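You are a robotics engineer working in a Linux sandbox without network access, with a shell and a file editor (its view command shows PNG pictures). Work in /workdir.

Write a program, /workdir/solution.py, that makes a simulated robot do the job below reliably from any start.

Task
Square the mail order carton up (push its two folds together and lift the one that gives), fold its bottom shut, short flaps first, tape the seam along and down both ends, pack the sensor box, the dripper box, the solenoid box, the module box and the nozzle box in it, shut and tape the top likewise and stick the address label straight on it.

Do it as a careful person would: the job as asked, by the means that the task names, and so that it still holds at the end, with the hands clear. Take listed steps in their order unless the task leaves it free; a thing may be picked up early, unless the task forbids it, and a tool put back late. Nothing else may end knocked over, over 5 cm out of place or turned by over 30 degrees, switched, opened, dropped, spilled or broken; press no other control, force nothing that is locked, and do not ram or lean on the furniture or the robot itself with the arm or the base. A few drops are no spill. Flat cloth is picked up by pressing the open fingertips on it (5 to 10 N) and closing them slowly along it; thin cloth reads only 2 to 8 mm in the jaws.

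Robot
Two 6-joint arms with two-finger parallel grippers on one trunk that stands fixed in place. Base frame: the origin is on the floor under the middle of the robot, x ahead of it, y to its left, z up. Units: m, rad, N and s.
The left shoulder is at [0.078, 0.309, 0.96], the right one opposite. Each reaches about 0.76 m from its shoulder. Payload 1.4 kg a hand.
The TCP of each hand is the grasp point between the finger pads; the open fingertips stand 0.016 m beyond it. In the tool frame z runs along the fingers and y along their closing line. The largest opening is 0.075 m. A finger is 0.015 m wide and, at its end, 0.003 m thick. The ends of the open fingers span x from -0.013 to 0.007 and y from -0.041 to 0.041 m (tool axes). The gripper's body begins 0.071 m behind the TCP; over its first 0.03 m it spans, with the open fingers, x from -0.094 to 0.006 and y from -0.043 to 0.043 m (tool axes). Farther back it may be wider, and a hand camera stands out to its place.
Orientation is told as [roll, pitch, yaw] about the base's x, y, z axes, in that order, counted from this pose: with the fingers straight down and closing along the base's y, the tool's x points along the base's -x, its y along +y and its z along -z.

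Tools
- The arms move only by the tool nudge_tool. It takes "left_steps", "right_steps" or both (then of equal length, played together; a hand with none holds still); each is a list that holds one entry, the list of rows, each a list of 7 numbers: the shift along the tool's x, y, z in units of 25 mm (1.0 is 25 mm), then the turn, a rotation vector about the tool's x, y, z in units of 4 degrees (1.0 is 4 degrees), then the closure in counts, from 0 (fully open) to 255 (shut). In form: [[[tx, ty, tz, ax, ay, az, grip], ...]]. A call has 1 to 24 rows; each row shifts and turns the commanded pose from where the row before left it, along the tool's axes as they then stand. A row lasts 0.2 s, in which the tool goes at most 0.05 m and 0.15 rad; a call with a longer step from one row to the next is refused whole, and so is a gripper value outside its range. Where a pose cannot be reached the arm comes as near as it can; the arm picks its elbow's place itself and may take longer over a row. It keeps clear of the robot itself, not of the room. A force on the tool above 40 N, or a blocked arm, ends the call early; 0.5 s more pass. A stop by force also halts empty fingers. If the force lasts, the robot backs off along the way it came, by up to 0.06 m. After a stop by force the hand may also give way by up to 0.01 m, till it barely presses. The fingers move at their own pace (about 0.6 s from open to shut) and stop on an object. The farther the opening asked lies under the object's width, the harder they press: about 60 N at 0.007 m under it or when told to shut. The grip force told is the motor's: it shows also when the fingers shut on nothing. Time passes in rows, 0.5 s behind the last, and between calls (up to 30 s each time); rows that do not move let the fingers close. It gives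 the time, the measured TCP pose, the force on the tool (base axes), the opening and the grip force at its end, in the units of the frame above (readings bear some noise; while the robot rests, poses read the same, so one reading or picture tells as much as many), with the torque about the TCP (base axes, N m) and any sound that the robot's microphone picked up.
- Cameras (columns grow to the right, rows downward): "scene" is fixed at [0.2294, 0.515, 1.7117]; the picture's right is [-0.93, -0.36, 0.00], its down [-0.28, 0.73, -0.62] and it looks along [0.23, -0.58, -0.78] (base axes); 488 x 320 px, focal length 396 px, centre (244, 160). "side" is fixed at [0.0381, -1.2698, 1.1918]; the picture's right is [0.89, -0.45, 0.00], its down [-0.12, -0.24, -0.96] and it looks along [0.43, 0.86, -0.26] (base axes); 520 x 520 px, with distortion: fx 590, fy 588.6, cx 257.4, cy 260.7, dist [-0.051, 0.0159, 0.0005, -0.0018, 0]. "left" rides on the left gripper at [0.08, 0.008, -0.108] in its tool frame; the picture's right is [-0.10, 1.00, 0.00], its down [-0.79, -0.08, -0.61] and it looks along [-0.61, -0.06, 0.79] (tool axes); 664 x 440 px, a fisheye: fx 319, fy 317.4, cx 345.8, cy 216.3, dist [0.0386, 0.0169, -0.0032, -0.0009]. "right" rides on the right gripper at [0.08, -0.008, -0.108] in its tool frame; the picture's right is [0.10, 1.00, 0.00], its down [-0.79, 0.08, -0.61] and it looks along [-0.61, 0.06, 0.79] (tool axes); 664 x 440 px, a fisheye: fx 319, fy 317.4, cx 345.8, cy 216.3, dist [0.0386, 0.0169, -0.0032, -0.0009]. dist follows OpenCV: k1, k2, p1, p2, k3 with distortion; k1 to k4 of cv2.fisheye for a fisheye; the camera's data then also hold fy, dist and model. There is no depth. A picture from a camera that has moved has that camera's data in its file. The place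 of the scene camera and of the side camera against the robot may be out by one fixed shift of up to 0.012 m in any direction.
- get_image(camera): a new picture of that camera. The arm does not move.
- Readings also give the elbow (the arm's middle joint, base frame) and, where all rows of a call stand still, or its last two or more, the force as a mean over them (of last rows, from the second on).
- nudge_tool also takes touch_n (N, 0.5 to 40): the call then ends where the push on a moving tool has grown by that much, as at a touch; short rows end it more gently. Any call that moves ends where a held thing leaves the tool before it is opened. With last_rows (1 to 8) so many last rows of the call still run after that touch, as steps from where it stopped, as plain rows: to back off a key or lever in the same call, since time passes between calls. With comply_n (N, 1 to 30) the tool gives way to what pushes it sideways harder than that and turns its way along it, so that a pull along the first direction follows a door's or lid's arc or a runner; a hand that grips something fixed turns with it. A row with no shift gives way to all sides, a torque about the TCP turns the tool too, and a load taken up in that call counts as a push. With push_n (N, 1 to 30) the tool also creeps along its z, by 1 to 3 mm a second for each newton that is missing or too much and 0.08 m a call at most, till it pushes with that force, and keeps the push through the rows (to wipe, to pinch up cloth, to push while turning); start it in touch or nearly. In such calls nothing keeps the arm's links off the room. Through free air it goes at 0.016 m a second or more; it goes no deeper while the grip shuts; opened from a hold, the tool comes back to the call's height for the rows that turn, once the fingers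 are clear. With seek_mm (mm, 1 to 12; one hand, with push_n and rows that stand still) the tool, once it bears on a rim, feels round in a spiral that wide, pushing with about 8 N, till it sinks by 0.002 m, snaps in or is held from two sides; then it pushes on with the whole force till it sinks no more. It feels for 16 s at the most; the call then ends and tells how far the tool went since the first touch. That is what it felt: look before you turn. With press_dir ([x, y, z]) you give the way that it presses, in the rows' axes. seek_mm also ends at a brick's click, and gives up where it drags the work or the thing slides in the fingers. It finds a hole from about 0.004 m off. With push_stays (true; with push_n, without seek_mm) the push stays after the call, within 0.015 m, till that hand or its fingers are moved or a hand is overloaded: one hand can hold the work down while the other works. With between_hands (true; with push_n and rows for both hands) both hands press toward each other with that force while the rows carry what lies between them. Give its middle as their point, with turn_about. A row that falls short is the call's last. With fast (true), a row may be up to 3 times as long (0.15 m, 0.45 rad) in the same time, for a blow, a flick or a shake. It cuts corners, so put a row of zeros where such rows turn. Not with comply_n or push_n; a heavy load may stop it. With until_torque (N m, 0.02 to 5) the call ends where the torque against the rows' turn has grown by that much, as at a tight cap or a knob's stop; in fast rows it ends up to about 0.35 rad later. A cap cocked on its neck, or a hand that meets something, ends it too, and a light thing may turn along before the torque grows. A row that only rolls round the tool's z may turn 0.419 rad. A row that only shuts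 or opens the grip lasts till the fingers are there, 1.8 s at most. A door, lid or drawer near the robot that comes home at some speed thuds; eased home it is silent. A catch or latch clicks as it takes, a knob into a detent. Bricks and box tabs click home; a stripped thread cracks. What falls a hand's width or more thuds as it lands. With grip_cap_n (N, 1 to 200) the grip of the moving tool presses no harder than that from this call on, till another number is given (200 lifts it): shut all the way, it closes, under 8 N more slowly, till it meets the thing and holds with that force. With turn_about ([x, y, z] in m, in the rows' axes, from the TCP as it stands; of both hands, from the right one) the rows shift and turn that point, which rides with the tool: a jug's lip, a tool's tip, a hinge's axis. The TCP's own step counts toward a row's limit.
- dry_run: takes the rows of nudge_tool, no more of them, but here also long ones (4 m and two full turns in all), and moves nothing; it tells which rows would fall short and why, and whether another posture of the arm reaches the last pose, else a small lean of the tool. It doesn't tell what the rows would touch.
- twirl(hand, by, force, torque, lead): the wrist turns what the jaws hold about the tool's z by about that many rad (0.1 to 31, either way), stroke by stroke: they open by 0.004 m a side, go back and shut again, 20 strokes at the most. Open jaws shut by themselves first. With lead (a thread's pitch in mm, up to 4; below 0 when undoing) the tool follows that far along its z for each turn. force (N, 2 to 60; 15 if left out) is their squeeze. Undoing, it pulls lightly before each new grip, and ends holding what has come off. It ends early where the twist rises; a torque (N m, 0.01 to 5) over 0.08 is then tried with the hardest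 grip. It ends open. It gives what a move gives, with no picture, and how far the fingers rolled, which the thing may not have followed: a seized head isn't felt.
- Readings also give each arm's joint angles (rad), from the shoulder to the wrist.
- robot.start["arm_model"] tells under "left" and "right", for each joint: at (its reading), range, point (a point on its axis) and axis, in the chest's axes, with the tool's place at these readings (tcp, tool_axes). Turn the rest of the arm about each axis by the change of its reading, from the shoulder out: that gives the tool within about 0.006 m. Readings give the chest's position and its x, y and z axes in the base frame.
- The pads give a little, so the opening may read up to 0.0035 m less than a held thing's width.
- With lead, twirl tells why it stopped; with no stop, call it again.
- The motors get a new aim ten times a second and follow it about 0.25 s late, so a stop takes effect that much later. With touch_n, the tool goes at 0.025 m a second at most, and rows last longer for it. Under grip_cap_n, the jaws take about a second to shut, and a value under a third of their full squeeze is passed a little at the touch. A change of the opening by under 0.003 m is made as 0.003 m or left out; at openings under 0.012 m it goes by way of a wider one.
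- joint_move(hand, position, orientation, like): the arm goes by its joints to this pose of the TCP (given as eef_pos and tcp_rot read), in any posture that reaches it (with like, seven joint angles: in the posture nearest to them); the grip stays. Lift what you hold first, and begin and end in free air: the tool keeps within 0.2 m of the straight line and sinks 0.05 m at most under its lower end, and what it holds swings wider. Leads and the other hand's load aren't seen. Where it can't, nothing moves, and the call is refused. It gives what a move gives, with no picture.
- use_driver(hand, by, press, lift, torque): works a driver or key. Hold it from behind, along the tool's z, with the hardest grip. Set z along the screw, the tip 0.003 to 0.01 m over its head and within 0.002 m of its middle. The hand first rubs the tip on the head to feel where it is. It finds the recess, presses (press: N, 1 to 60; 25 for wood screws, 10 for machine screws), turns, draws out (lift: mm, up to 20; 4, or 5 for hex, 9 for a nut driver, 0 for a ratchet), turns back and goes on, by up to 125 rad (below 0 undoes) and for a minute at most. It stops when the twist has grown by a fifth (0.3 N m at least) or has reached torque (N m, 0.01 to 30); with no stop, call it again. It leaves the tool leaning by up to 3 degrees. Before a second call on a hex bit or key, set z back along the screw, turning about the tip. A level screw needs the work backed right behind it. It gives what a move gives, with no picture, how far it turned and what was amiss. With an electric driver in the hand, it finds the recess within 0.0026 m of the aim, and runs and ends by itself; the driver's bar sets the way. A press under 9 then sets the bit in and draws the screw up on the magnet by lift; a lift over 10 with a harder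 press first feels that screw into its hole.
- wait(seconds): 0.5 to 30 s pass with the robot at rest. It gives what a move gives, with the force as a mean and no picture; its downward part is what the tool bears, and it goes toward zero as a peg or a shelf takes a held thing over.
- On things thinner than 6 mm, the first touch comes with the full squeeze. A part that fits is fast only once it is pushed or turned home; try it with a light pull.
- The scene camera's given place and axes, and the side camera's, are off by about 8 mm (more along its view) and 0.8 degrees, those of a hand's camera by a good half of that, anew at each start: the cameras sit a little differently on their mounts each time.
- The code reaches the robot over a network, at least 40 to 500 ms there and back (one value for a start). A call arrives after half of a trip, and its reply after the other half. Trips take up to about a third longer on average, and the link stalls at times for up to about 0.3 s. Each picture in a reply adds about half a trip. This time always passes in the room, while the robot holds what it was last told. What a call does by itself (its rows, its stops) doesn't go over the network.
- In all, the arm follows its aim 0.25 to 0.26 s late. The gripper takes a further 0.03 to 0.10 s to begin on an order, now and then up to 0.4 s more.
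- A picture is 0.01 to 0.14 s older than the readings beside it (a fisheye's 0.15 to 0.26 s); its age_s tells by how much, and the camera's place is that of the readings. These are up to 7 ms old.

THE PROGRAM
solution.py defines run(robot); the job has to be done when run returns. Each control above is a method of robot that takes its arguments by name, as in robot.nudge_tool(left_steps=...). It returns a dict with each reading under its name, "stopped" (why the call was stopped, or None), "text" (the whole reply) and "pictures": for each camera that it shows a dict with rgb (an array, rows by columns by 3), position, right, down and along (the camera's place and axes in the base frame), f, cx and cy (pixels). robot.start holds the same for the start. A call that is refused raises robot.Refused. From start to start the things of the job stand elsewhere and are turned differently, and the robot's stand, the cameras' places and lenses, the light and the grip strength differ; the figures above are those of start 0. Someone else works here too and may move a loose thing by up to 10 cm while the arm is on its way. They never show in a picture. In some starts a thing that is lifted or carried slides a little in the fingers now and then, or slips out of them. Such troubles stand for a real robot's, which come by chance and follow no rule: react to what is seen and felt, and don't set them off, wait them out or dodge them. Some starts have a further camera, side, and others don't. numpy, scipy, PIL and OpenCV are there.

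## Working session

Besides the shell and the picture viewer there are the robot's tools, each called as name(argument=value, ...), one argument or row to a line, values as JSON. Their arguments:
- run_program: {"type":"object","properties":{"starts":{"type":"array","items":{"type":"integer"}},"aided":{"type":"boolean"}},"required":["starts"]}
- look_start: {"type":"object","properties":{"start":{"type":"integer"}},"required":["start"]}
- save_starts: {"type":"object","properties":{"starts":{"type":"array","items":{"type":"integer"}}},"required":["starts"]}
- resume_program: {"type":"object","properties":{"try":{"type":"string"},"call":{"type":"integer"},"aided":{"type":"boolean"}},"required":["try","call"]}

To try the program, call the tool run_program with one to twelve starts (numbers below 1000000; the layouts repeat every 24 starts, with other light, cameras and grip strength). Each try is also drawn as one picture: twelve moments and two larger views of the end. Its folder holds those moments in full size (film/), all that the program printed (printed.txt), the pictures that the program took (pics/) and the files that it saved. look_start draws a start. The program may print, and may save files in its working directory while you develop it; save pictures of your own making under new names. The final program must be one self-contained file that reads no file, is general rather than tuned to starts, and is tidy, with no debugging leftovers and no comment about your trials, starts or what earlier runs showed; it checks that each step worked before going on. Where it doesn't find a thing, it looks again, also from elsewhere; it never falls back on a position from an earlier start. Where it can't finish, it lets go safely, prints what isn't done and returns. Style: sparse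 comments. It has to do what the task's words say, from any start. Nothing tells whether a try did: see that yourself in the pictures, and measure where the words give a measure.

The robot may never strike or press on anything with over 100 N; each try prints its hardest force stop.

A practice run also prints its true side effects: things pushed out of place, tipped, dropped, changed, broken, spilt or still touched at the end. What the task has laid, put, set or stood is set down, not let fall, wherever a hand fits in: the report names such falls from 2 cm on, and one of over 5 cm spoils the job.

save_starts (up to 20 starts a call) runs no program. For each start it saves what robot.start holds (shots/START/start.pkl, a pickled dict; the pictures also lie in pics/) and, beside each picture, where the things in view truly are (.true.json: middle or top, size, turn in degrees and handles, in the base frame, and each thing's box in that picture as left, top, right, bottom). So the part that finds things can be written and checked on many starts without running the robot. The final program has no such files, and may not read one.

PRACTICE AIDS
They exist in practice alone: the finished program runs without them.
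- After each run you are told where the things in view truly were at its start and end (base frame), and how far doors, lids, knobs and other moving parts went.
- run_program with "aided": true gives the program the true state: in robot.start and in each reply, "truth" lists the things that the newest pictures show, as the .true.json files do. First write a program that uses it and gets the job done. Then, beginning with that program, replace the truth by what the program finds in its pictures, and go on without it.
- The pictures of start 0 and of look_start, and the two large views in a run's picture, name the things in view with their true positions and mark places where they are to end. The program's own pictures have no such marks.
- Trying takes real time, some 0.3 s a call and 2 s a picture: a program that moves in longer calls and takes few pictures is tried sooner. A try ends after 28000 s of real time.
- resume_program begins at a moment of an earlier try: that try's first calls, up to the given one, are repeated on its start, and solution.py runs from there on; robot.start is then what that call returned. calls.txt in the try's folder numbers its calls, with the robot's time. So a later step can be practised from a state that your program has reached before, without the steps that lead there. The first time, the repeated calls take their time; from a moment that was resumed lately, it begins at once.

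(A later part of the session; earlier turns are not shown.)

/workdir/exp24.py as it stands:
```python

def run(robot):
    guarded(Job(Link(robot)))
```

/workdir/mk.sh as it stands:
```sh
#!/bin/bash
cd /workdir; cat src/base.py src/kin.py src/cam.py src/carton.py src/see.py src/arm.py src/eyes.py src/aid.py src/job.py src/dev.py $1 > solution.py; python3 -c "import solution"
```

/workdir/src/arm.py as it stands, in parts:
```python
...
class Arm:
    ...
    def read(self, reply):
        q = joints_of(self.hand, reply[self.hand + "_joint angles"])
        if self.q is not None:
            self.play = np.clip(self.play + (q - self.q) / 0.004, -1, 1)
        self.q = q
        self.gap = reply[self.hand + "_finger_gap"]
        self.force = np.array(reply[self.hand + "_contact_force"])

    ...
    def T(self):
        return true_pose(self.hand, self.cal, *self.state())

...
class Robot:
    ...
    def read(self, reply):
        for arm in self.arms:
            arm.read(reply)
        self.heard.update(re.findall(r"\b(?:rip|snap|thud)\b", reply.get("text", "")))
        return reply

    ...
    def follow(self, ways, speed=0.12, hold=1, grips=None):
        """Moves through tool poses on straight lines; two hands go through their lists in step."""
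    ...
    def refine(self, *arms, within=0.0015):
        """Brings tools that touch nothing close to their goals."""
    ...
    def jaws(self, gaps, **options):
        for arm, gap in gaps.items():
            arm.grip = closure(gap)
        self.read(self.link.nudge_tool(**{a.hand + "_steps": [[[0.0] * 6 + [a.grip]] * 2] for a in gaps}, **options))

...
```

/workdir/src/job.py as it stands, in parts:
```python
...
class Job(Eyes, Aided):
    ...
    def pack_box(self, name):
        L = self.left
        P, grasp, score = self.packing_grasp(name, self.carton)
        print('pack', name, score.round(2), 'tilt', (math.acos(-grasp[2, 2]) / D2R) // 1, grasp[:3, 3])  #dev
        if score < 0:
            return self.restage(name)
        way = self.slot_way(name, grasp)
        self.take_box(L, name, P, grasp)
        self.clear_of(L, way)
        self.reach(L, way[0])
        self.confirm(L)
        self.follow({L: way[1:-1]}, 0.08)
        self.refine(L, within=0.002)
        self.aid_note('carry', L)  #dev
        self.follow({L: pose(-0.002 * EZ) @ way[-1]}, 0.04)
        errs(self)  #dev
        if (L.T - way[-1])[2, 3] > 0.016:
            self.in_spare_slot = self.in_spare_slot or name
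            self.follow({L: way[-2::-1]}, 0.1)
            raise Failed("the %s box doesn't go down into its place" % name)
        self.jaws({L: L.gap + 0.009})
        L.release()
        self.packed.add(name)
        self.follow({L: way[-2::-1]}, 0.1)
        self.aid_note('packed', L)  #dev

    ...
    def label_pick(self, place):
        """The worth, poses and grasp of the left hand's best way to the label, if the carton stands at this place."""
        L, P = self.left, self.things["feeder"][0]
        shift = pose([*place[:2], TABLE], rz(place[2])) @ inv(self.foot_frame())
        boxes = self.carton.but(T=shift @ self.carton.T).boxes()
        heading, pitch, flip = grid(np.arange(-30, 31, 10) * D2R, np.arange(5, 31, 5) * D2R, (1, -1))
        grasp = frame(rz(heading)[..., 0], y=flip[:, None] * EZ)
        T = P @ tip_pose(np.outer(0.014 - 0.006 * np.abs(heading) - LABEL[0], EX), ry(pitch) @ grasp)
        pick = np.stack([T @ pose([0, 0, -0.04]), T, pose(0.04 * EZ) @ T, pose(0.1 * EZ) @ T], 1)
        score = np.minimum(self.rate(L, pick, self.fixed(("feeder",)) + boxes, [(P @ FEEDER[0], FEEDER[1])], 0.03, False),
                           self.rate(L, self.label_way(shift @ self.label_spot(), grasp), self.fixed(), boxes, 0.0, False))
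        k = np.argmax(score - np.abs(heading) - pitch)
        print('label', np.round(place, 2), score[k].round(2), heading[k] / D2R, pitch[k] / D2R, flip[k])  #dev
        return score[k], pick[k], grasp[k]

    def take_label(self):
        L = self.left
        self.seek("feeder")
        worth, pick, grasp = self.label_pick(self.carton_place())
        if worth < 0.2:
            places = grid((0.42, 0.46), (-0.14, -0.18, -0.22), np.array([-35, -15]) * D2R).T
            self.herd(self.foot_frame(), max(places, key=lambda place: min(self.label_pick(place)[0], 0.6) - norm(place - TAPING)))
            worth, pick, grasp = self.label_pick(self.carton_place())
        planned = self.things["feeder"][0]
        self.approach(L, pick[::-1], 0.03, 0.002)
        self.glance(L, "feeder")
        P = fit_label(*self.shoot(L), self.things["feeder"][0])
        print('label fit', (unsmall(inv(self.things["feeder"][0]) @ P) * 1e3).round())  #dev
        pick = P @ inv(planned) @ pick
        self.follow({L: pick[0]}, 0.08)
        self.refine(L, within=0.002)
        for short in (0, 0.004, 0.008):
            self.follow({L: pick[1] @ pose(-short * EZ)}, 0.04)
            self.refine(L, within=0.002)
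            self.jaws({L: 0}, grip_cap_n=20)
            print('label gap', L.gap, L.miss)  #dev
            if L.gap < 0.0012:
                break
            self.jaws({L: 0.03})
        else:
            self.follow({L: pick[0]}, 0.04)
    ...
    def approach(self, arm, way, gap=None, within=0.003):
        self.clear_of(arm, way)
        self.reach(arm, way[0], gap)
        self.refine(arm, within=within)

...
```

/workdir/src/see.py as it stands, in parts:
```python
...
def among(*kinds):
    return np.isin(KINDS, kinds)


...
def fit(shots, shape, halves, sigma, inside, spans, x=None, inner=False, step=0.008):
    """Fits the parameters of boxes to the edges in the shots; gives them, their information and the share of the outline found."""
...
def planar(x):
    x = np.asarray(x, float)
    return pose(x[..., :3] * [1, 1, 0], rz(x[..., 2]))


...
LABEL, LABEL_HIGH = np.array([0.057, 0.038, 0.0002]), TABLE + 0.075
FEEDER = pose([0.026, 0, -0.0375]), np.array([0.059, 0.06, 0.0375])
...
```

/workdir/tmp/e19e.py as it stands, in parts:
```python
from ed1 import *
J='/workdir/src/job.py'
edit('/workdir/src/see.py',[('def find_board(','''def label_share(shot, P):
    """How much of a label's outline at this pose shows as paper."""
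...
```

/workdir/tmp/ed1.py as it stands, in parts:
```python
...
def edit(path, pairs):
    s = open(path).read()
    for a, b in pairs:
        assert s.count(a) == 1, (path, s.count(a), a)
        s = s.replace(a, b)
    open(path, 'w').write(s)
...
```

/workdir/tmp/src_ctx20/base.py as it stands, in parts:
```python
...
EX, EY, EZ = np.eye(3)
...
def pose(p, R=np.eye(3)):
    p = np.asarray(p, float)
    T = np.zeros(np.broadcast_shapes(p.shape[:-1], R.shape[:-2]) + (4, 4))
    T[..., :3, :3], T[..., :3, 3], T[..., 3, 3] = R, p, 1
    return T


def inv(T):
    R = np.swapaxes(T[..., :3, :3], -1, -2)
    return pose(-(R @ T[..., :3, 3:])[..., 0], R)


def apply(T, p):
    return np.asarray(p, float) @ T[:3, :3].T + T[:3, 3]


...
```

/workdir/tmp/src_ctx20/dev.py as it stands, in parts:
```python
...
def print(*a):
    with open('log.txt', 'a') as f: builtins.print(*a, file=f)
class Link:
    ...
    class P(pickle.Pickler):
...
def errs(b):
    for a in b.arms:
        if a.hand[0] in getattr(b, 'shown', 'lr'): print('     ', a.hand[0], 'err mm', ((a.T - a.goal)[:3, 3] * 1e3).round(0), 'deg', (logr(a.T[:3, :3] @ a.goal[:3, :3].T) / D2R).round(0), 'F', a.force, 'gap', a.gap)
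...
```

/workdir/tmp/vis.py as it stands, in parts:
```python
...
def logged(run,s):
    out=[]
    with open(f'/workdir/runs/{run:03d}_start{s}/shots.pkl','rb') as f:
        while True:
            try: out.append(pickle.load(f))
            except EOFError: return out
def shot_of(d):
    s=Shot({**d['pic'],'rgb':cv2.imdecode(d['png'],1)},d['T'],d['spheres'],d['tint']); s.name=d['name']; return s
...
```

```bash
cd /workdir && ./mk.sh exp24.py && cat tmp/vis.py | head -40; grep -n "^def fit(" -A48 src/see.py
```

```text
import sys; sys.path.insert(0,'/workdir/tmp')
from col import *
PAL=np.array([(90,130,190),(128,128,128),(190,140,80),(255,120,0),(255,0,0),(0,0,255),(0,160,0),(0,220,220),(255,255,0),(160,0,200),(255,255,255),(30,30,30),(255,0,255)],np.uint8)
def start_shots(s,cams=('scene','side','left','right')):
    st=pickle.load(open(f'shots/{s}/start.pkl','rb')); arms=[Arm(h) for h in SIDE]
    for a in arms: a.read(st)
    B=[a.body(a.q) for a in arms]; sph=(np.vstack([b[0] for b in B]),np.concatenate([b[1] for b in B]))
    return {c:Shot(st['pictures'][c],View(st['pictures'][c]).T,sph) for c in cams}
def draw(shot,boxes,z=1,im=None,col=(0,255,0)):
    im=cv2.resize(shot.rgb,None,fx=z,fy=z,interpolation=cv2.INTER_CUBIC) if im is None else im
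    poses=np.array([b[0] for b in boxes]); halves=np.array([b[1] for b in boxes]); idx,pts,dirs=edge_samples(halves,0.008)
    uv,n,far,seen=in_view(shot,place(poses,idx,pts),place(poses,idx,pts+0.002*dirs),poses,halves)
    for u in uv[seen]: im[int((u[1]+.5)*z),int((u[0]+.5)*z)]=col; im[int((u[1]+.5)*z)-1:int((u[1]+.5)*z)+1,int((u[0]+.5)*z)]=col
    return im
def sheet(ims,cols,name,h=None):
    h=h or ims[0].shape[0]; ims=[cv2.resize(i,(int(i.shape[1]*h/i.shape[0]),h),interpolation=cv2.INTER_AREA) if i.shape[0]!=h else i for i in ims]
    rows=[np.hstack(ims[i:i+cols]) for i in range(0,len(ims),cols)]; W=max(r.shape[1] for r in rows)
    cv2.imwrite(name,np.vstack([np.pad(r,((0,0),(0,W-r.shape[1]),(0,0))) for r in rows])[...,::-1])
def logged(run,s):
    out=[]
    with open(f'/workdir/runs/{run:03d}_start{s}/shots.pkl','rb') as f:
        while True:
            try: out.append(pickle.load(f))
            except EOFError: return out
def shot_of(d):
    s=Shot({**d['pic'],'rgb':cv2.imdecode(d['png'],1)},d['T'],d['spheres'],d['tint']); s.name=d['name']; return s
def ck(run,s,name):
    n,d,truth=pickle.load(open(f'/workdir/runs/{run:03d}_start{s}/ck_{name}.pkl','rb')); b=Job.__new__(Job); b.__dict__.update(unpack(pickle.loads(d),{})); upgrade(b); return b
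def yaw_of(T): return math.atan2(T[1,0],T[0,0])/D2R
146:def fit(shots, shape, halves, sigma, inside, spans, x=None, inner=False, step=0.008):
147-    """Fits the parameters of boxes to the edges in the shots; gives them, their information and the share of the outline found."""
148-    idx, pts, dirs = edge_samples(halves, step)
149-    prior = np.diag(np.asarray(sigma, float) ** -2)
150-    x = np.zeros(len(sigma)) if x is None else x
151-    for span in spans:
152-        poses = np.array([shape(x + 1e-4 * e) for e in np.eye(len(x) + 1, len(x), -1)])
153-        points, ahead = place(poses, idx, pts), place(poses[0], idx, pts + 0.002 * dirs)
154-        rows = []
155-        for shot in shots:
156-            uv, normal, far, seen = in_view(shot, points[0], ahead, poses[0], halves)
157-            k = np.flatnonzero(seen)
158-            if len(k) > 3:
159-                rays = shot.rays(uv[k] + normal[k] * np.array([0.1, 2.5, -0.1, -2.5])[:, None, None]).reshape(-1, 3)
160-                plus, minus = np.isfinite(hit_depth(shot.T[:3, 3], rays, poses[0], halves)).reshape(2, 2, -1).any(1)
161-                normal[k[plus]] *= -1
162-                k, rim = k[inner | (plus != minus)], (plus != minus)[inner | (plus != minus)]
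163-            if len(k) > 3:
164-                reach = np.maximum(span * shot.f[0] / far[k], 2.5)
165-                slopes = ((shot.project(points[1:, k]) - uv[k]) * normal[k]).sum(-1).T / 1e-4
166-                rows.append((slopes, reach, rim, *shot.edges(uv[k], normal[k], reach, inside, rim)))
167-        if not rows:
168-            return x, prior, 0.0
169-        J, reach, rim, offset, strength, open_view = (np.concatenate(column) for column in zip(*rows))
170-        dx = np.zeros(len(x))
171-        for share in (0.6, 0.4, 0.25, 0.25):
172-            scale = np.maximum(share * reach, 0.8)
173-            weight = strength * np.where(rim, 1, 0.4) / (scale ** 2 + (offset - J @ dx) ** 2) / (1 + ((offset - J @ dx) / scale) ** 2 / 4)
174-            info = (J.T * weight) @ J / 4 + prior
175-            dx = np.linalg.solve(info, J.T @ (weight * offset) / 4 - prior @ x)
176-        x = x + dx
177-    found = (strength > 0.3) & (np.abs(offset - J @ dx) < 0.6 * reach)
178-    return x, info, (found & rim & open_view).sum() / ((rim & open_view).sum() + 6)
179-
180-
181-def planar(x):
182-    x = np.asarray(x, float)
183-    return pose(x[..., :3] * [1, 1, 0], rz(x[..., 2]))
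184-
185-
186-def placed(x):
187-    """A shift over the table and a turn; with six numbers, also a rise and two tilts."""
188-    return planar(x) if x.shape[-1] == 3 else planar(x) @ pose(x[..., 3:4] * EZ, ry(x[..., 4]) @ rx(x[..., 5]))
189-
190-
191-def face_points(poses, halves, count):
192-    """Points strewn over the boxes' faces, the more the nearer to an edge."""
193-    rng = np.random.default_rng(1)
194-    areas = (np.prod(halves, -1, keepdims=True) / halves).ravel()
```

```bash
cd /workdir && cat > tmp/lf.py <<'E'
import sys,re,glob; sys.path.insert(0,'/workdir/tmp')
from vis import *
from builtins import print
ims=[]
for d in sorted(glob.glob('runs/101_*')):
    s=int(d.split('start')[1]); L={x['n']:x for x in logged(101,s)}
    for n in re.findall(r'\[(\d+)\] glance feeder',open(d+'/log.txt').read()):
        x0=L.get(int(n)+1)
        if not x0: continue
        shot=shot_of(x0); P=x0['things']['feeder'][0]
        out=[]
        for pad in (0,0.0005,0.001):
            moved=lambda x: P @ planar(x) @ pose(x[3] * EZ)
            x,_,share=fit([shot], lambda x: moved(x)[None], (LABEL+[pad,pad,0])[None], (0.01, 0.01, 0.1, 0.01), among("white"), (0.012, 0.006, 0.003), step=0.004)
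            out.append((x*1e3).round()[[0,1,3]])
        x,_,share=fit([shot], lambda x: moved(x)[None], (LABEL)[None], (0.01, 0.01, 0.1, 0.0005), among("white"), (0.012, 0.006, 0.003), step=0.004)
        print(s,*out,(x*1e3).round()[[0,1,3]],'cam',(apply(inv(P),shot.T[:3,3])*1e3).round())
E
python3 tmp/lf.py
```

```text
72 [-11.  -2.   4.] [-9. -1.  3.] [-8. -0.  1.] [-9. -1.  0.] cam [-157.  -80.  159.]
72 [-2. -1.  1.] [-0.  0. -0.] [ 1.  1. -2.] [-1. -0.  0.] cam [-149.  -83.  155.]
74 [-9. -1.  2.] [-7. -0.  1.] [-5.  1. -0.] [-7. -0.  1.] cam [-167.  -78.  107.]
75 [-4. -1.  3.] [-2. -1.  1.] [-1.  0. -1.] [-2. -1.  1.] cam [-152.  -82.  152.]
75 [-4. -1.  3.] [-3. -0.  1.] [-1.  1. -0.] [-3. -0.  1.] cam [-154.  -81.  150.]
75 [-0.  0. -1.] [ 1.  1. -2.] [ 3.  2. -4.] [-1. -0. -0.] cam [-147.  -86.  140.]
76 [ 0. -0. -1.] [ 1. -2. -2.] [ 2. -3. -3.] [-0. -0. -0.] cam [-114.  122.  119.]
77 [-7. -0. -0.] [-5.  1. -2.] [-3.  1. -3.] [-7. -0. -0.] cam [-170.  -60.  148.]
79 [-7.  1.  2.] [-5.  1.  1.] [-3. -0. -1.] [-6.  1.  1.] cam [-171.   75.  121.]
80 [-4.  1.  2.] [-2.  0.  1.] [-1. -1. -0.] [-2.  0.  1.] cam [-164.   88.  132.]
81 [-0.  0. -0.] [ 2.  1. -2.] [ 3.  2. -3.] [-0.  0. -0.] cam [-160.  -79.  121.]
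84 [-6.  1.  3.] [-4.  0.  1.] [-2. -1. -0.] [-4.  0.  1.] cam [-170.   83.  128.]
86 [-6. -1. -1.] [-5. -2. -2.] [-3. -3. -3.] [-7. -0. -0.] cam [-155.   98.  118.]
88 [-7.  2.  4.] [-5.  1.  3.] [-3. -0.  2.] [-4.  0.  0.] cam [-162.   87.  135.]
89 [-2.  1.  2.] [-1.  0.  0.] [-0. -1. -1.] [-2.  0.  0.] cam [-124.  113.  135.]
```

```bash
cd /workdir/tmp && python3 - <<'E'
from ed1 import *
edit('/workdir/src/see.py',[("(0.01, 0.01, 0.1, 0.01), among(\"white\")","(0.01, 0.01, 0.1, 0.001), among(\"white\")")])
edit('/workdir/src/job.py',[
("np.outer(0.014 - 0.006 * np.abs(heading) - LABEL[0], EX)","np.outer(0.013 - 0.006 * np.abs(heading) - LABEL[0], EX)"),
("pick = np.stack([T @ pose([0, 0, -0.04]), T,","pick = np.stack([pose(-0.035 * P[:3, 0]) @ T, T,"),
("[(P @ FEEDER[0], FEEDER[1])], 0.03, False)","[(P @ FEEDER[0], FEEDER[1])], 0.04, False)"),
("self.approach(L, pick[::-1], 0.03, 0.002)","self.approach(L, pick[::-1], 0.04, 0.002)"),
("self.follow({L: pick[1] @ pose(-short * EZ)}, 0.04)","self.follow({L: pose(-short * P[:3, 0]) @ pick[1]}, 0.04)"),
("""            self.refine(L, within=0.002)
            self.jaws({L: 0}, grip_cap_n=20)
            print('label gap', L.gap, L.miss)  #dev
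            if L.gap < 0.0012:
                break
            self.jaws({L: 0.03})""","""            self.refine(L, within=0.002)
            errs(self)  #dev
            self.jaws({L: 0}, grip_cap_n=20)
            print('label gap', L.gap, L.miss)  #dev
            if L.gap < 0.0012:
                break
            self.jaws({L: 0.04})"""),
])
E
cd ..; grep -n "def refine" -A16 src/arm.py; grep -h "== tape the bottom\|== take the label" runs/101_start77/log.txt runs/101_start72/log.txt; cat exp40.py
```

```text
274:    def refine(self, *arms, within=0.0015):
275-        """Brings tools that touch nothing close to their goals."""
276-        for _ in range(3):
277-            arms = [arm for arm in arms if arm.miss > within]
278-            if not arms:
279-                break
280-            for arm in arms:
281-                if arm.astray:
282-                    self.realign(arm)
283-                else:
284-                    arm.learn(0.8)
285-            self.settle(*arms, hold=1)
286-
287-    def jaws(self, gaps, **options):
288-        for arm, gap in gaps.items():
289-            arm.grip = closure(gap)
290-        self.read(self.link.nudge_tool(**{a.hand + "_steps": [[[0.0] * 6 + [a.grip]] * 2] for a in gaps}, **options))
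[412 714s] == tape the bottom
[882 1589s] == take the label
[435 792s] == tape the bottom
[905 1717s] == take the label
[935 1762s] == take the label

def run(robot):
    b = resume(robot, [(98, 52, '879'), (98, 65, '892'), (98, 53, '1018')]); b.shown = 'l'
    b.attempt('take the label', b.take_label)
```

```bash
cd /workdir && ./mk.sh exp24.py && cat fk.sh && grep -n "roll" tmp/fake.py | cut -c1-200 && timeout 570 ./fk.sh 2>&1 | tail -30 | cut -c1-200
```

```text
(python3 tmp/fake.py $(seq 0 11) > tmp/a.txt 2>&1 & python3 tmp/fake.py $(seq 12 23) > tmp/b.txt 2>&1; wait); cat tmp/a.txt tmp/b.txt | tr '\n' ' ' | sed 's/ \([0-9]*\)    END/\n\1 END/g' > tmp/c.txt; grep -c "label 1 *$" tmp/c.txt; grep -v "label 1 *$" tmp/c.txt | cut -c1-400 | head -5
46:    def roll(b,S,along,up,tilt,push=(0,0),speed=0.04):
47:        b.follow({b.right:b.rolling(S,along,up,tilt)},speed); end=LONG/2+CARD; b.heard|={'rip'}
24
```

run_program(
  starts=[90,91,92,93,94,95,97,102,106,107,109,111],
  aided=true,
)

```text
start 90: the program ran to its end; ended at 1048 s after 653 calls; force stops 0; side effects: none; picture: runs/103_start90/film.png
truly, at the start (base frame, m): mail order carton middle [0.47, -0.139, 0.742], turned -77.0 degrees; sensor box middle [0.545, 0.096, 0.76], turned 113.0 degrees; mail order carton inside top [0.427, -0.15, 0.828], turned -77.0 degrees; dripper box middle [0.435, 0.074, 0.757], turned -86.0 degrees; solenoid box middle [0.42, 0.277, 0.76], turned -65.0 degrees; module box middle [0.389, 0.173, 0.756], turned -164.0 degrees; nozzle box middle [0.558, 0.22, 0.755], turned 19.0 degrees; address label middle [0.684, 0.197, 0.815], turned -114.0 degrees; mail order carton left bottom flap middle [0.375, -0.126, 0.749], turned to 0.0 degrees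 (shut 90.0, open 0.0); mail order carton front bottom flap middle [0.379, -0.161, 0.742], turned to 0.0 degrees (shut 90.0, open 0.0); mail order carton left wall middle [0.462, -0.105, 0.749], turned to 2.0 degrees (shut 90.0, open 0.0); mail order carton back bottom flap middle [0.418, -0.326, 0.752], turned to 0.0 degrees (shut 90.0, open 0.0); mail order carton left top flap middle [0.55, -0.085, 0.749], turned to 0.0 degrees (shut 90.0, open 0.0); mail order carton front top flap middle [0.562, -0.118, 0.742], turned to 0.0 degrees (shut 90.0, open 0.0); mail order carton back wall middle [0.509, -0.305, 0.752], turned to 178.0 degrees (shut 90.0, open 0.0); mail order carton right bottom flap middle [0.429, -0.36, 0.745], turned to -0.0 degrees (shut 90.0, open 0.0)
truly, at the end (base frame, m): mail order carton middle [0.382, -0.19, 0.876], turned -34.0 degrees; sensor box middle [0.545, 0.096, 0.76], turned 113.0 degrees; mail order carton inside top [0.43, -0.118, 0.921], turned -34.0 degrees; dripper box middle [0.524, 0.382, 0.757], turned 39.0 degrees; solenoid box middle [0.42, 0.277, 0.76], turned -65.0 degrees; module box middle [0.471, 0.456, 0.756], turned -131.0 degrees; nozzle box middle [0.346, 0.451, 0.755], turned -1.0 degrees; address label middle [0.684, 0.197, 0.815], turned -114.0 degrees; mail order carton front bottom flap middle [0.401, -0.162, 0.953], turned to 52.4 degrees (shut 90.0, open 0.0); mail order carton front top flap middle [0.382, -0.189, 0.783], turned to 1.3 degrees (shut 90.0, open 0.0); mail order carton right bottom flap middle [0.497, -0.162, 0.925], turned to 88.3 degrees (shut 90.0, open 0.0); mail order carton right wall middle [0.533, -0.187, 0.876], turned to 88.8 degrees (shut 90.0, open 0.0); mail order carton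 left bottom flap middle [0.366, -0.076, 0.923], turned to 89.7 degrees (shut 90.0, open 0.0); mail order carton left wall middle [0.331, -0.051, 0.876], turned to 88.8 degrees (shut 90.0, open 0.0)
truly, parts that move: mail order carton left bottom flap turns from 90 (shut) to 0 (open) degrees: 0 at the start, 0 to 150.4 on the way, 89.7 at the end; mail order carton front bottom flap turns from 90 (shut) to 0 (open) degrees: 0 at the start, -0.2 to 90.3 on the way, 52.4 at the end; mail order carton left wall turns from 90 (shut) to 0 (open) degrees: 2 at the start, 2 to 107.7 on the way, 88.8 at the end; mail order carton back bottom flap turns from 90 (shut) to 0 (open) degrees: 0 at the start, -3.3 to 90.3 on the way, 52.4 at the end; mail order carton left top flap turns from 90 (shut) to 0 (open) degrees: 0 at the start, 0 to 0.1 on the way, 0.1 at the end; mail order carton front top flap turns from 90 (shut) to 0 (open) degrees: 0 at the start, 0 to 3.5 on the way, 1.3 at the end; mail order carton back wall turns from 90 (shut) to 0 (open) degrees: 178 at the start, 45 to 178 on the way, 91.2 at the end; mail order carton right bottom flap turns from 90 (shut) to 0 (open) degrees: -0 at the start, -0 to 142.6 on the way, 88.3 at the end

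start 91: the program ran to its end; ended at 2015 s after 984 calls; force stops 0; side effects: none; picture: runs/103_start91/film.png
truly, at the start (base frame, m): mail order carton middle [0.413, -0.217, 0.742], turned -93.0 degrees; sensor box middle [0.492, 0.099, 0.76], turned 93.0 degrees; mail order carton inside top [0.368, -0.215, 0.828], turned -93.0 degrees; dripper box middle [0.392, 0.008, 0.757], turned -41.0 degrees; solenoid box middle [0.289, 0.132, 0.76], turned 84.0 degrees; module box middle [0.296, 0.054, 0.756], turned -22.0 degrees; nozzle box middle [0.405, 0.176, 0.755], turned -32.0 degrees; address label middle [0.605, 0.045, 0.815], turned -90.0 degrees; mail order carton left bottom flap middle [0.325, -0.178, 0.749], turned to 0.0 degrees (shut 90.0, open 0.0); mail order carton front bottom flap middle [0.319, -0.212, 0.742], turned to 0.0 degrees (shut 90.0, open 0.0); mail order carton left wall middle [0.415, -0.182, 0.749], turned to 2.0 degrees (shut 90.0, open 0.0); mail order carton back bottom flap middle [0.31, -0.382, 0.752], turned to 0.0 degrees (shut 90.0, open 0.0); mail order carton left top flap middle [0.504, -0.187, 0.749], turned to 0.0 degrees (shut 90.0, open 0.0); mail order carton front top flap middle [0.507, -0.222, 0.742], turned to 0.0 degrees (shut 90.0, open 0.0); mail order carton back wall middle [0.404, -0.387, 0.752], turned to 178.0 degrees (shut 90.0, open 0.0); mail order carton right bottom flap middle [0.313, -0.417, 0.745], turned to -0.0 degrees (shut 90.0, open 0.0)
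truly, at the end (base frame, m): mail order carton middle [0.527, -0.067, 0.792], turned -31.0 degrees; sensor box middle [0.525, -0.201, 0.767], turned -34.0 degrees; mail order carton inside top [0.482, -0.142, 0.748], turned -31.0 degrees; dripper box middle [0.526, -0.203, 0.805], turned -34.0 degrees; solenoid box middle [0.57, -0.153, 0.799], turned 146.0 degrees; module box middle [0.576, -0.155, 0.763], turned -35.0 degrees; nozzle box middle [0.505, -0.111, 0.758], turned -30.0 degrees; address label middle [0.473, -0.171, 0.845], turned -122.0 degrees
truly, parts that move: mail order carton left bottom flap turns from 90 (shut) to 0 (open) degrees: 0 at the start, 0 to 150.6 on the way, 89.7 at the end; mail order carton front bottom flap turns from 90 (shut) to 0 (open) degrees: 0 at the start, -3.3 to 90.3 on the way, 90 at the end; mail order carton left wall turns from 90 (shut) to 0 (open) degrees: 2 at the start, 2 to 135 on the way, 90.4 at the end; mail order carton back bottom flap turns from 90 (shut) to 0 (open) degrees: 0 at the start, -2.8 to 90.3 on the way, 90 at the end; mail order carton left top flap turns from 90 (shut) to 0 (open) degrees: 0 at the start, 0 to 158.2 on the way, 95 at the end; mail order carton front top flap turns from 90 (shut) to 0 (open) degrees: 0 at the start, 0 to 90.3 on the way, 90.2 at the end; mail order carton back wall turns from 90 (shut) to 0 (open) degrees: 178 at the start, 45 to 178 on the way, 89.6 at the end; mail order carton right bottom flap turns from 90 (shut) to 0 (open) degrees: -0 at the start, -0 to 147.7 on the way, 89.7 at the end

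start 92: the program ran to its end; ended at 1779 s after 1007 calls; force stops 0; side effects: none; picture: runs/103_start92/film.png
truly, at the start (base frame, m): mail order carton middle [0.485, -0.218, 0.742], turned -89.0 degrees; sensor box middle [0.668, 0.179, 0.76], turned -156.0 degrees; mail order carton inside top [0.441, -0.219, 0.828], turned -89.0 degrees; dripper box middle [0.503, -0.02, 0.757], turned -173.0 degrees; solenoid box middle [0.513, 0.19, 0.76], turned 114.0 degrees; module box middle [0.615, 0.036, 0.756], turned -59.0 degrees; nozzle box middle [0.468, 0.082, 0.755], turned -12.0 degrees; address label middle [0.737, 0.06, 0.815], turned -94.0 degrees; mail order carton left bottom flap middle [0.394, -0.185, 0.749], turned to 0.0 degrees (shut 90.0, open 0.0); mail order carton front bottom flap middle [0.391, -0.22, 0.742], turned to 0.0 degrees (shut 90.0, open 0.0); mail order carton left wall middle [0.484, -0.182, 0.749], turned to 2.0 degrees (shut 90.0, open 0.0); mail order carton back bottom flap middle [0.396, -0.39, 0.752], turned to 0.0 degrees (shut 90.0, open 0.0); mail order carton right bottom flap middle [0.4, -0.425, 0.745], turned to -0.0 degrees (shut 90.0, open 0.0); mail order carton back wall middle [0.489, -0.387, 0.752], turned to 178.0 degrees (shut 90.0, open 0.0); mail order carton left top flap middle [0.574, -0.18, 0.749], turned to 0.0 degrees (shut 90.0, open 0.0); mail order carton front top flap middle [0.579, -0.215, 0.742], turned to 0.0 degrees (shut 90.0, open 0.0)
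truly, at the end (base frame, m): mail order carton middle [0.504, -0.055, 0.792], turned -26.0 degrees; sensor box middle [0.518, -0.197, 0.767], turned 153.0 degrees; mail order carton inside top [0.465, -0.133, 0.748], turned -26.0 degrees; dripper box middle [0.514, -0.193, 0.805], turned 153.0 degrees; solenoid box middle [0.551, -0.14, 0.799], turned 153.0 degrees; module box middle [0.561, -0.141, 0.763], turned -27.0 degrees; nozzle box middle [0.478, -0.105, 0.759], turned -26.0 degrees; address label middle [0.458, -0.168, 0.845], turned -115.0 degrees; mail order carton back wall middle [0.425, -0.21, 0.792], turned to 89.7 degrees (shut 90.0, open 0.0); mail order carton back top flap middle [0.445, -0.172, 0.843], turned to 90.2 degrees (shut 90.0, open 0.0); mail order carton left top flap middle [0.394, -0.098, 0.833], turned to 97.8 degrees (shut 90.0, open 0.0); mail order carton back bottom flap middle [0.445, -0.172, 0.742], turned to 90.0 degrees (shut 90.0, open 0.0); mail order carton right top flap middle [0.535, -0.167, 0.839], turned to 90.0 degrees (shut 90.0, open 0.0); mail order carton left wall middle [0.355, -0.079, 0.792], turned to 90.3 degrees (shut 90.0, open 0.0); mail order carton front top flap middle [0.485, -0.094, 0.843], turned to 90.2 degrees (shut 90.0, open 0.0); mail order carton right wall middle [0.574, -0.187, 0.792], turned to 90.4 degrees (shut 90.0, open 0.0)
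truly, parts that move: mail order carton left bottom flap turns from 90 (shut) to 0 (open) degrees: 0 at the start, 0 to 153.6 on the way, 89.7 at the end; mail order carton front bottom flap turns from 90 (shut) to 0 (open) degrees: 0 at the start, -1 to 90.4 on the way, 90 at the end; mail order carton left wall turns from 90 (shut) to 0 (open) degrees: 2 at the start, 2 to 135 on the way, 90.3 at the end; mail order carton back bottom flap turns from 90 (shut) to 0 (open) degrees: 0 at the start, -2.5 to 90.4 on the way, 90 at the end; mail order carton right bottom flap turns from 90 (shut) to 0 (open) degrees: -0 at the start, -0 to 142.9 on the way, 89.7 at the end; mail order carton back wall turns from 90 (shut) to 0 (open) degrees: 178 at the start, 45 to 178 on the way, 89.7 at the end; mail order carton left top flap turns from 90 (shut) to 0 (open) degrees: 0 at the start, 0 to 163.1 on the way, 97.8 at the end; mail order carton front top flap turns from 90 (shut) to 0 (open) degrees: 0 at the start, -0.8 to 90.3 on the way, 90.2 at the end

start 93: the program ran to its end; ended at 1864 s after 945 calls; force stops 0; side effects: none; picture: runs/103_start93/film.png
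truly, at the start (base frame, m): mail order carton middle [0.505, -0.225, 0.742], turned -82.0 degrees; sensor box middle [0.581, -0.017, 0.76], turned 136.0 degrees; mail order carton inside top [0.461, -0.231, 0.828], turned -82.0 degrees; dripper box middle [0.478, 0.028, 0.757], turned -122.0 degrees; solenoid box middle [0.408, 0.195, 0.76], turned 45.0 degrees; module box middle [0.386, -0.059, 0.756], turned 149.0 degrees; nozzle box middle [0.574, 0.182, 0.755], turned 130.0 degrees; address label middle [0.698, 0.026, 0.815], turned -89.0 degrees; mail order carton left bottom flap middle [0.411, -0.203, 0.749], turned to 0.0 degrees (shut 90.0, open 0.0); mail order carton front bottom flap middle [0.412, -0.238, 0.742], turned to 0.0 degrees (shut 90.0, open 0.0); mail order carton left wall middle [0.5, -0.19, 0.749], turned to 2.0 degrees (shut 90.0, open 0.0); mail order carton back bottom flap middle [0.436, -0.407, 0.752], turned to 0.0 degrees (shut 90.0, open 0.0); mail order carton left top flap middle [0.589, -0.177, 0.749], turned to 0.0 degrees (shut 90.0, open 0.0); mail order carton right bottom flap middle [0.445, -0.441, 0.745], turned to -0.0 degrees (shut 90.0, open 0.0); mail order carton back wall middle [0.529, -0.393, 0.752], turned to 178.0 degrees (shut 90.0, open 0.0); mail order carton front top flap middle [0.598, -0.212, 0.742], turned to 0.0 degrees (shut 90.0, open 0.0)
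truly, at the end (base frame, m): mail order carton middle [0.513, -0.078, 0.792], turned -32.0 degrees; sensor box middle [0.504, -0.211, 0.767], turned 147.0 degrees; mail order carton inside top [0.466, -0.151, 0.748], turned -32.0 degrees; dripper box middle [0.509, -0.212, 0.805], turned -34.0 degrees; solenoid box middle [0.554, -0.164, 0.799], turned -33.0 degrees; module box middle [0.559, -0.168, 0.763], turned 147.0 degrees; nozzle box middle [0.483, -0.126, 0.758], turned 147.0 degrees; address label middle [0.453, -0.185, 0.845], turned -122.0 degrees
truly, parts that move: mail order carton left bottom flap turns from 90 (shut) to 0 (open) degrees: 0 at the start, 0 to 148.7 on the way, 89.7 at the end; mail order carton front bottom flap turns from 90 (shut) to 0 (open) degrees: 0 at the start, -1.9 to 90.3 on the way, 90 at the end; mail order carton left wall turns from 90 (shut) to 0 (open) degrees: 2 at the start, 2 to 95.9 on the way, 91.1 at the end; mail order carton back bottom flap turns from 90 (shut) to 0 (open) degrees: 0 at the start, -2.5 to 90.3 on the way, 90 at the end; mail order carton left top flap turns from 90 (shut) to 0 (open) degrees: 0 at the start, -0.3 to 158.2 on the way, 94.7 at the end; mail order carton right bottom flap turns from 90 (shut) to 0 (open) degrees: -0 at the start, -0 to 143.4 on the way, 89.7 at the end; mail order carton back wall turns from 90 (shut) to 0 (open) degrees: 178 at the start, 45 to 178 on the way, 88.9 at the end; mail order carton front top flap turns from 90 (shut) to 0 (open) degrees: 0 at the start, -1.3 to 90.3 on the way, 90.2 at the end

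start 94: the program ran to its end; ended at 1735 s after 985 calls; force stops 0; side effects: none; picture: runs/103_start94/film.png
truly, at the start (base frame, m): mail order carton middle [0.497, -0.266, 0.742], turned -83.0 degrees; sensor box middle [0.388, 0.049, 0.76], turned -180.0 degrees; mail order carton inside top [0.452, -0.272, 0.828], turned -83.0 degrees; dripper box middle [0.478, 0.036, 0.757], turned 78.0 degrees; solenoid box middle [0.473, 0.162, 0.76], turned 76.0 degrees; module box middle [0.538, -0.092, 0.756], turned -154.0 degrees; nozzle box middle [0.407, -0.071, 0.755], turned 1.0 degrees; address label middle [0.705, -0.073, 0.815], turned -68.0 degrees; mail order carton left bottom flap middle [0.403, -0.243, 0.749], turned to 0.0 degrees (shut 90.0, open 0.0); mail order carton front bottom flap middle [0.404, -0.278, 0.742], turned to 0.0 degrees (shut 90.0, open 0.0); mail order carton left wall middle [0.492, -0.231, 0.749], turned to 2.0 degrees (shut 90.0, open 0.0); mail order carton back bottom flap middle [0.425, -0.447, 0.752], turned to 0.0 degrees (shut 90.0, open 0.0); mail order carton right bottom flap middle [0.433, -0.481, 0.745], turned to -0.0 degrees (shut 90.0, open 0.0); mail order carton back wall middle [0.518, -0.435, 0.752], turned to 178.0 degrees (shut 90.0, open 0.0); mail order carton left top flap middle [0.581, -0.22, 0.749], turned to 0.0 degrees (shut 90.0, open 0.0); mail order carton front top flap middle [0.59, -0.254, 0.742], turned to 0.0 degrees (shut 90.0, open 0.0)
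truly, at the end (base frame, m): mail order carton middle [0.481, -0.123, 0.792], turned -22.0 degrees; sensor box middle [0.507, -0.258, 0.767], turned 156.0 degrees; mail order carton inside top [0.448, -0.203, 0.748], turned -22.0 degrees; dripper box middle [0.501, -0.257, 0.805], turned -23.0 degrees; solenoid box middle [0.534, -0.2, 0.799], turned 156.0 degrees; module box middle [0.544, -0.203, 0.763], turned -24.0 degrees; nozzle box middle [0.466, -0.173, 0.758], turned -22.0 degrees; address label middle [0.448, -0.241, 0.845], turned -111.0 degrees; mail order carton back wall middle [0.414, -0.283, 0.792], turned to 89.5 degrees (shut 90.0, open 0.0); mail order carton back top flap middle [0.43, -0.243, 0.843], turned to 90.1 degrees (shut 90.0, open 0.0); mail order carton left top flap middle [0.374, -0.174, 0.837], turned to 93.4 degrees (shut 90.0, open 0.0); mail order carton back bottom flap middle [0.43, -0.243, 0.742], turned to 90.0 degrees (shut 90.0, open 0.0); mail order carton left wall middle [0.334, -0.158, 0.792], turned to 90.5 degrees (shut 90.0, open 0.0); mail order carton right top flap middle [0.52, -0.232, 0.839], turned to 89.9 degrees (shut 90.0, open 0.0); mail order carton front top flap middle [0.464, -0.163, 0.843], turned to 90.2 degrees (shut 90.0, open 0.0); mail order carton left bottom flap middle [0.374, -0.174, 0.745], turned to 89.7 degrees (shut 90.0, open 0.0)
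truly, parts that move: mail order carton left bottom flap turns from 90 (shut) to 0 (open) degrees: 0 at the start, -5.5 to 152.5 on the way, 89.7 at the end; mail order carton front bottom flap turns from 90 (shut) to 0 (open) degrees: 0 at the start, -2.9 to 90.3 on the way, 90 at the end; mail order carton left wall turns from 90 (shut) to 0 (open) degrees: 2 at the start, 2 to 109.4 on the way, 90.5 at the end; mail order carton back bottom flap turns from 90 (shut) to 0 (open) degrees: 0 at the start, -2.5 to 90.3 on the way, 90 at the end; mail order carton right bottom flap turns from 90 (shut) to 0 (open) degrees: -0 at the start, -0 to 146.8 on the way, 89.7 at the end; mail order carton back wall turns from 90 (shut) to 0 (open) degrees: 178 at the start, 45 to 178 on the way, 89.5 at the end; mail order carton left top flap turns from 90 (shut) to 0 (open) degrees: 0 at the start, 0 to 155.7 on the way, 93.4 at the end; mail order carton front top flap turns from 90 (shut) to 0 (open) degrees: 0 at the start, -0.6 to 90.3 on the way, 90.2 at the end

start 95: the program ran to its end; ended at 1940 s after 1046 calls; force stops 0; side effects: none; picture: runs/103_start95/film.png
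truly, at the start (base frame, m): mail order carton middle [0.37, -0.184, 0.742], turned -72.0 degrees; sensor box middle [0.532, -0.014, 0.76], turned -76.0 degrees; mail order carton inside top [0.327, -0.198, 0.828], turned -72.0 degrees; dripper box middle [0.436, 0.042, 0.757], turned -114.0 degrees; solenoid box middle [0.335, 0.169, 0.76], turned 33.0 degrees; module box middle [0.323, 0.05, 0.756], turned 47.0 degrees; nozzle box middle [0.51, 0.172, 0.755], turned 47.0 degrees; address label middle [0.646, 0.041, 0.815], turned -58.0 degrees; mail order carton left bottom flap middle [0.273, -0.179, 0.749], turned to 0.0 degrees (shut 90.0, open 0.0); mail order carton left wall middle [0.359, -0.151, 0.749], turned to 2.0 degrees (shut 90.0, open 0.0); mail order carton front bottom flap middle [0.28, -0.213, 0.742], turned to 0.0 degrees (shut 90.0, open 0.0); mail order carton left top flap middle [0.444, -0.123, 0.749], turned to 0.0 degrees (shut 90.0, open 0.0); mail order carton front top flap middle [0.459, -0.156, 0.742], turned to 0.0 degrees (shut 90.0, open 0.0); mail order carton back bottom flap middle [0.333, -0.375, 0.752], turned to 0.0 degrees (shut 90.0, open 0.0); mail order carton back wall middle [0.422, -0.346, 0.752], turned to 178.0 degrees (shut 90.0, open 0.0); mail order carton right bottom flap middle [0.347, -0.407, 0.745], turned to -0.0 degrees (shut 90.0, open 0.0)
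truly, at the end (base frame, m): mail order carton middle [0.485, -0.128, 0.792], turned -15.0 degrees; sensor box middle [0.52, -0.257, 0.767], turned -18.0 degrees; mail order carton inside top [0.463, -0.212, 0.748], turned -15.0 degrees; dripper box middle [0.522, -0.259, 0.805], turned -16.0 degrees; solenoid box middle [0.548, -0.195, 0.799], turned -18.0 degrees; module box middle [0.556, -0.201, 0.763], turned 161.0 degrees; nozzle box middle [0.475, -0.18, 0.758], turned 164.0 degrees; address label middle [0.461, -0.251, 0.845], turned -104.0 degrees
truly, parts that move: mail order carton left bottom flap turns from 90 (shut) to 0 (open) degrees: 0 at the start, -2 to 152.3 on the way, 89.7 at the end; mail order carton left wall turns from 90 (shut) to 0 (open) degrees: 2 at the start, 2 to 93.9 on the way, 91.2 at the end; mail order carton front bottom flap turns from 90 (shut) to 0 (open) degrees: 0 at the start, -1.2 to 90.3 on the way, 90 at the end; mail order carton left top flap turns from 90 (shut) to 0 (open) degrees: 0 at the start, 0 to 161.4 on the way, 96.9 at the end; mail order carton front top flap turns from 90 (shut) to 0 (open) degrees: 0 at the start, -1 to 90.3 on the way, 88.4 at the end; mail order carton back bottom flap turns from 90 (shut) to 0 (open) degrees: 0 at the start, -2.6 to 90.3 on the way, 90 at the end; mail order carton back wall turns from 90 (shut) to 0 (open) degrees: 178 at the start, 45 to 178 on the way, 88.8 at the end; mail order carton right bottom flap turns from 90 (shut) to 0 (open) degrees: -0 at the start, -0 to 146.9 on the way, 89.7 at the end

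start 97: the program ran to its end; ended at 1229 s after 747 calls; force stops 0; side effects: order gun on the floor; picture: runs/103_start97/film.png
truly, at the start (base frame, m): mail order carton middle [0.48, -0.203, 0.742], turned -85.0 degrees; sensor box middle [0.508, 0.08, 0.76], turned 154.0 degrees; mail order carton inside top [0.435, -0.207, 0.828], turned -85.0 degrees; dripper box middle [0.369, 0.018, 0.757], turned 35.0 degrees; solenoid box middle [0.466, -0.02, 0.76], turned -9.0 degrees; module box middle [0.463, 0.249, 0.756], turned 141.0 degrees; nozzle box middle [0.623, 0.074, 0.755], turned 87.0 degrees; address label middle [0.678, -0.041, 0.815], turned -84.0 degrees; mail order carton left bottom flap middle [0.387, -0.175, 0.749], turned to 0.0 degrees (shut 90.0, open 0.0); mail order carton front bottom flap middle [0.386, -0.211, 0.742], turned to 0.0 degrees (shut 90.0, open 0.0); mail order carton left wall middle [0.477, -0.168, 0.749], turned to 2.0 degrees (shut 90.0, open 0.0); mail order carton back bottom flap middle [0.4, -0.38, 0.752], turned to 0.0 degrees (shut 90.0, open 0.0); mail order carton right bottom flap middle [0.406, -0.415, 0.745], turned to -0.0 degrees (shut 90.0, open 0.0); mail order carton back wall middle [0.493, -0.373, 0.752], turned to 178.0 degrees (shut 90.0, open 0.0); mail order carton left top flap middle [0.567, -0.161, 0.749], turned to 0.0 degrees (shut 90.0, open 0.0); mail order carton front top flap middle [0.573, -0.196, 0.742], turned to 0.0 degrees (shut 90.0, open 0.0)
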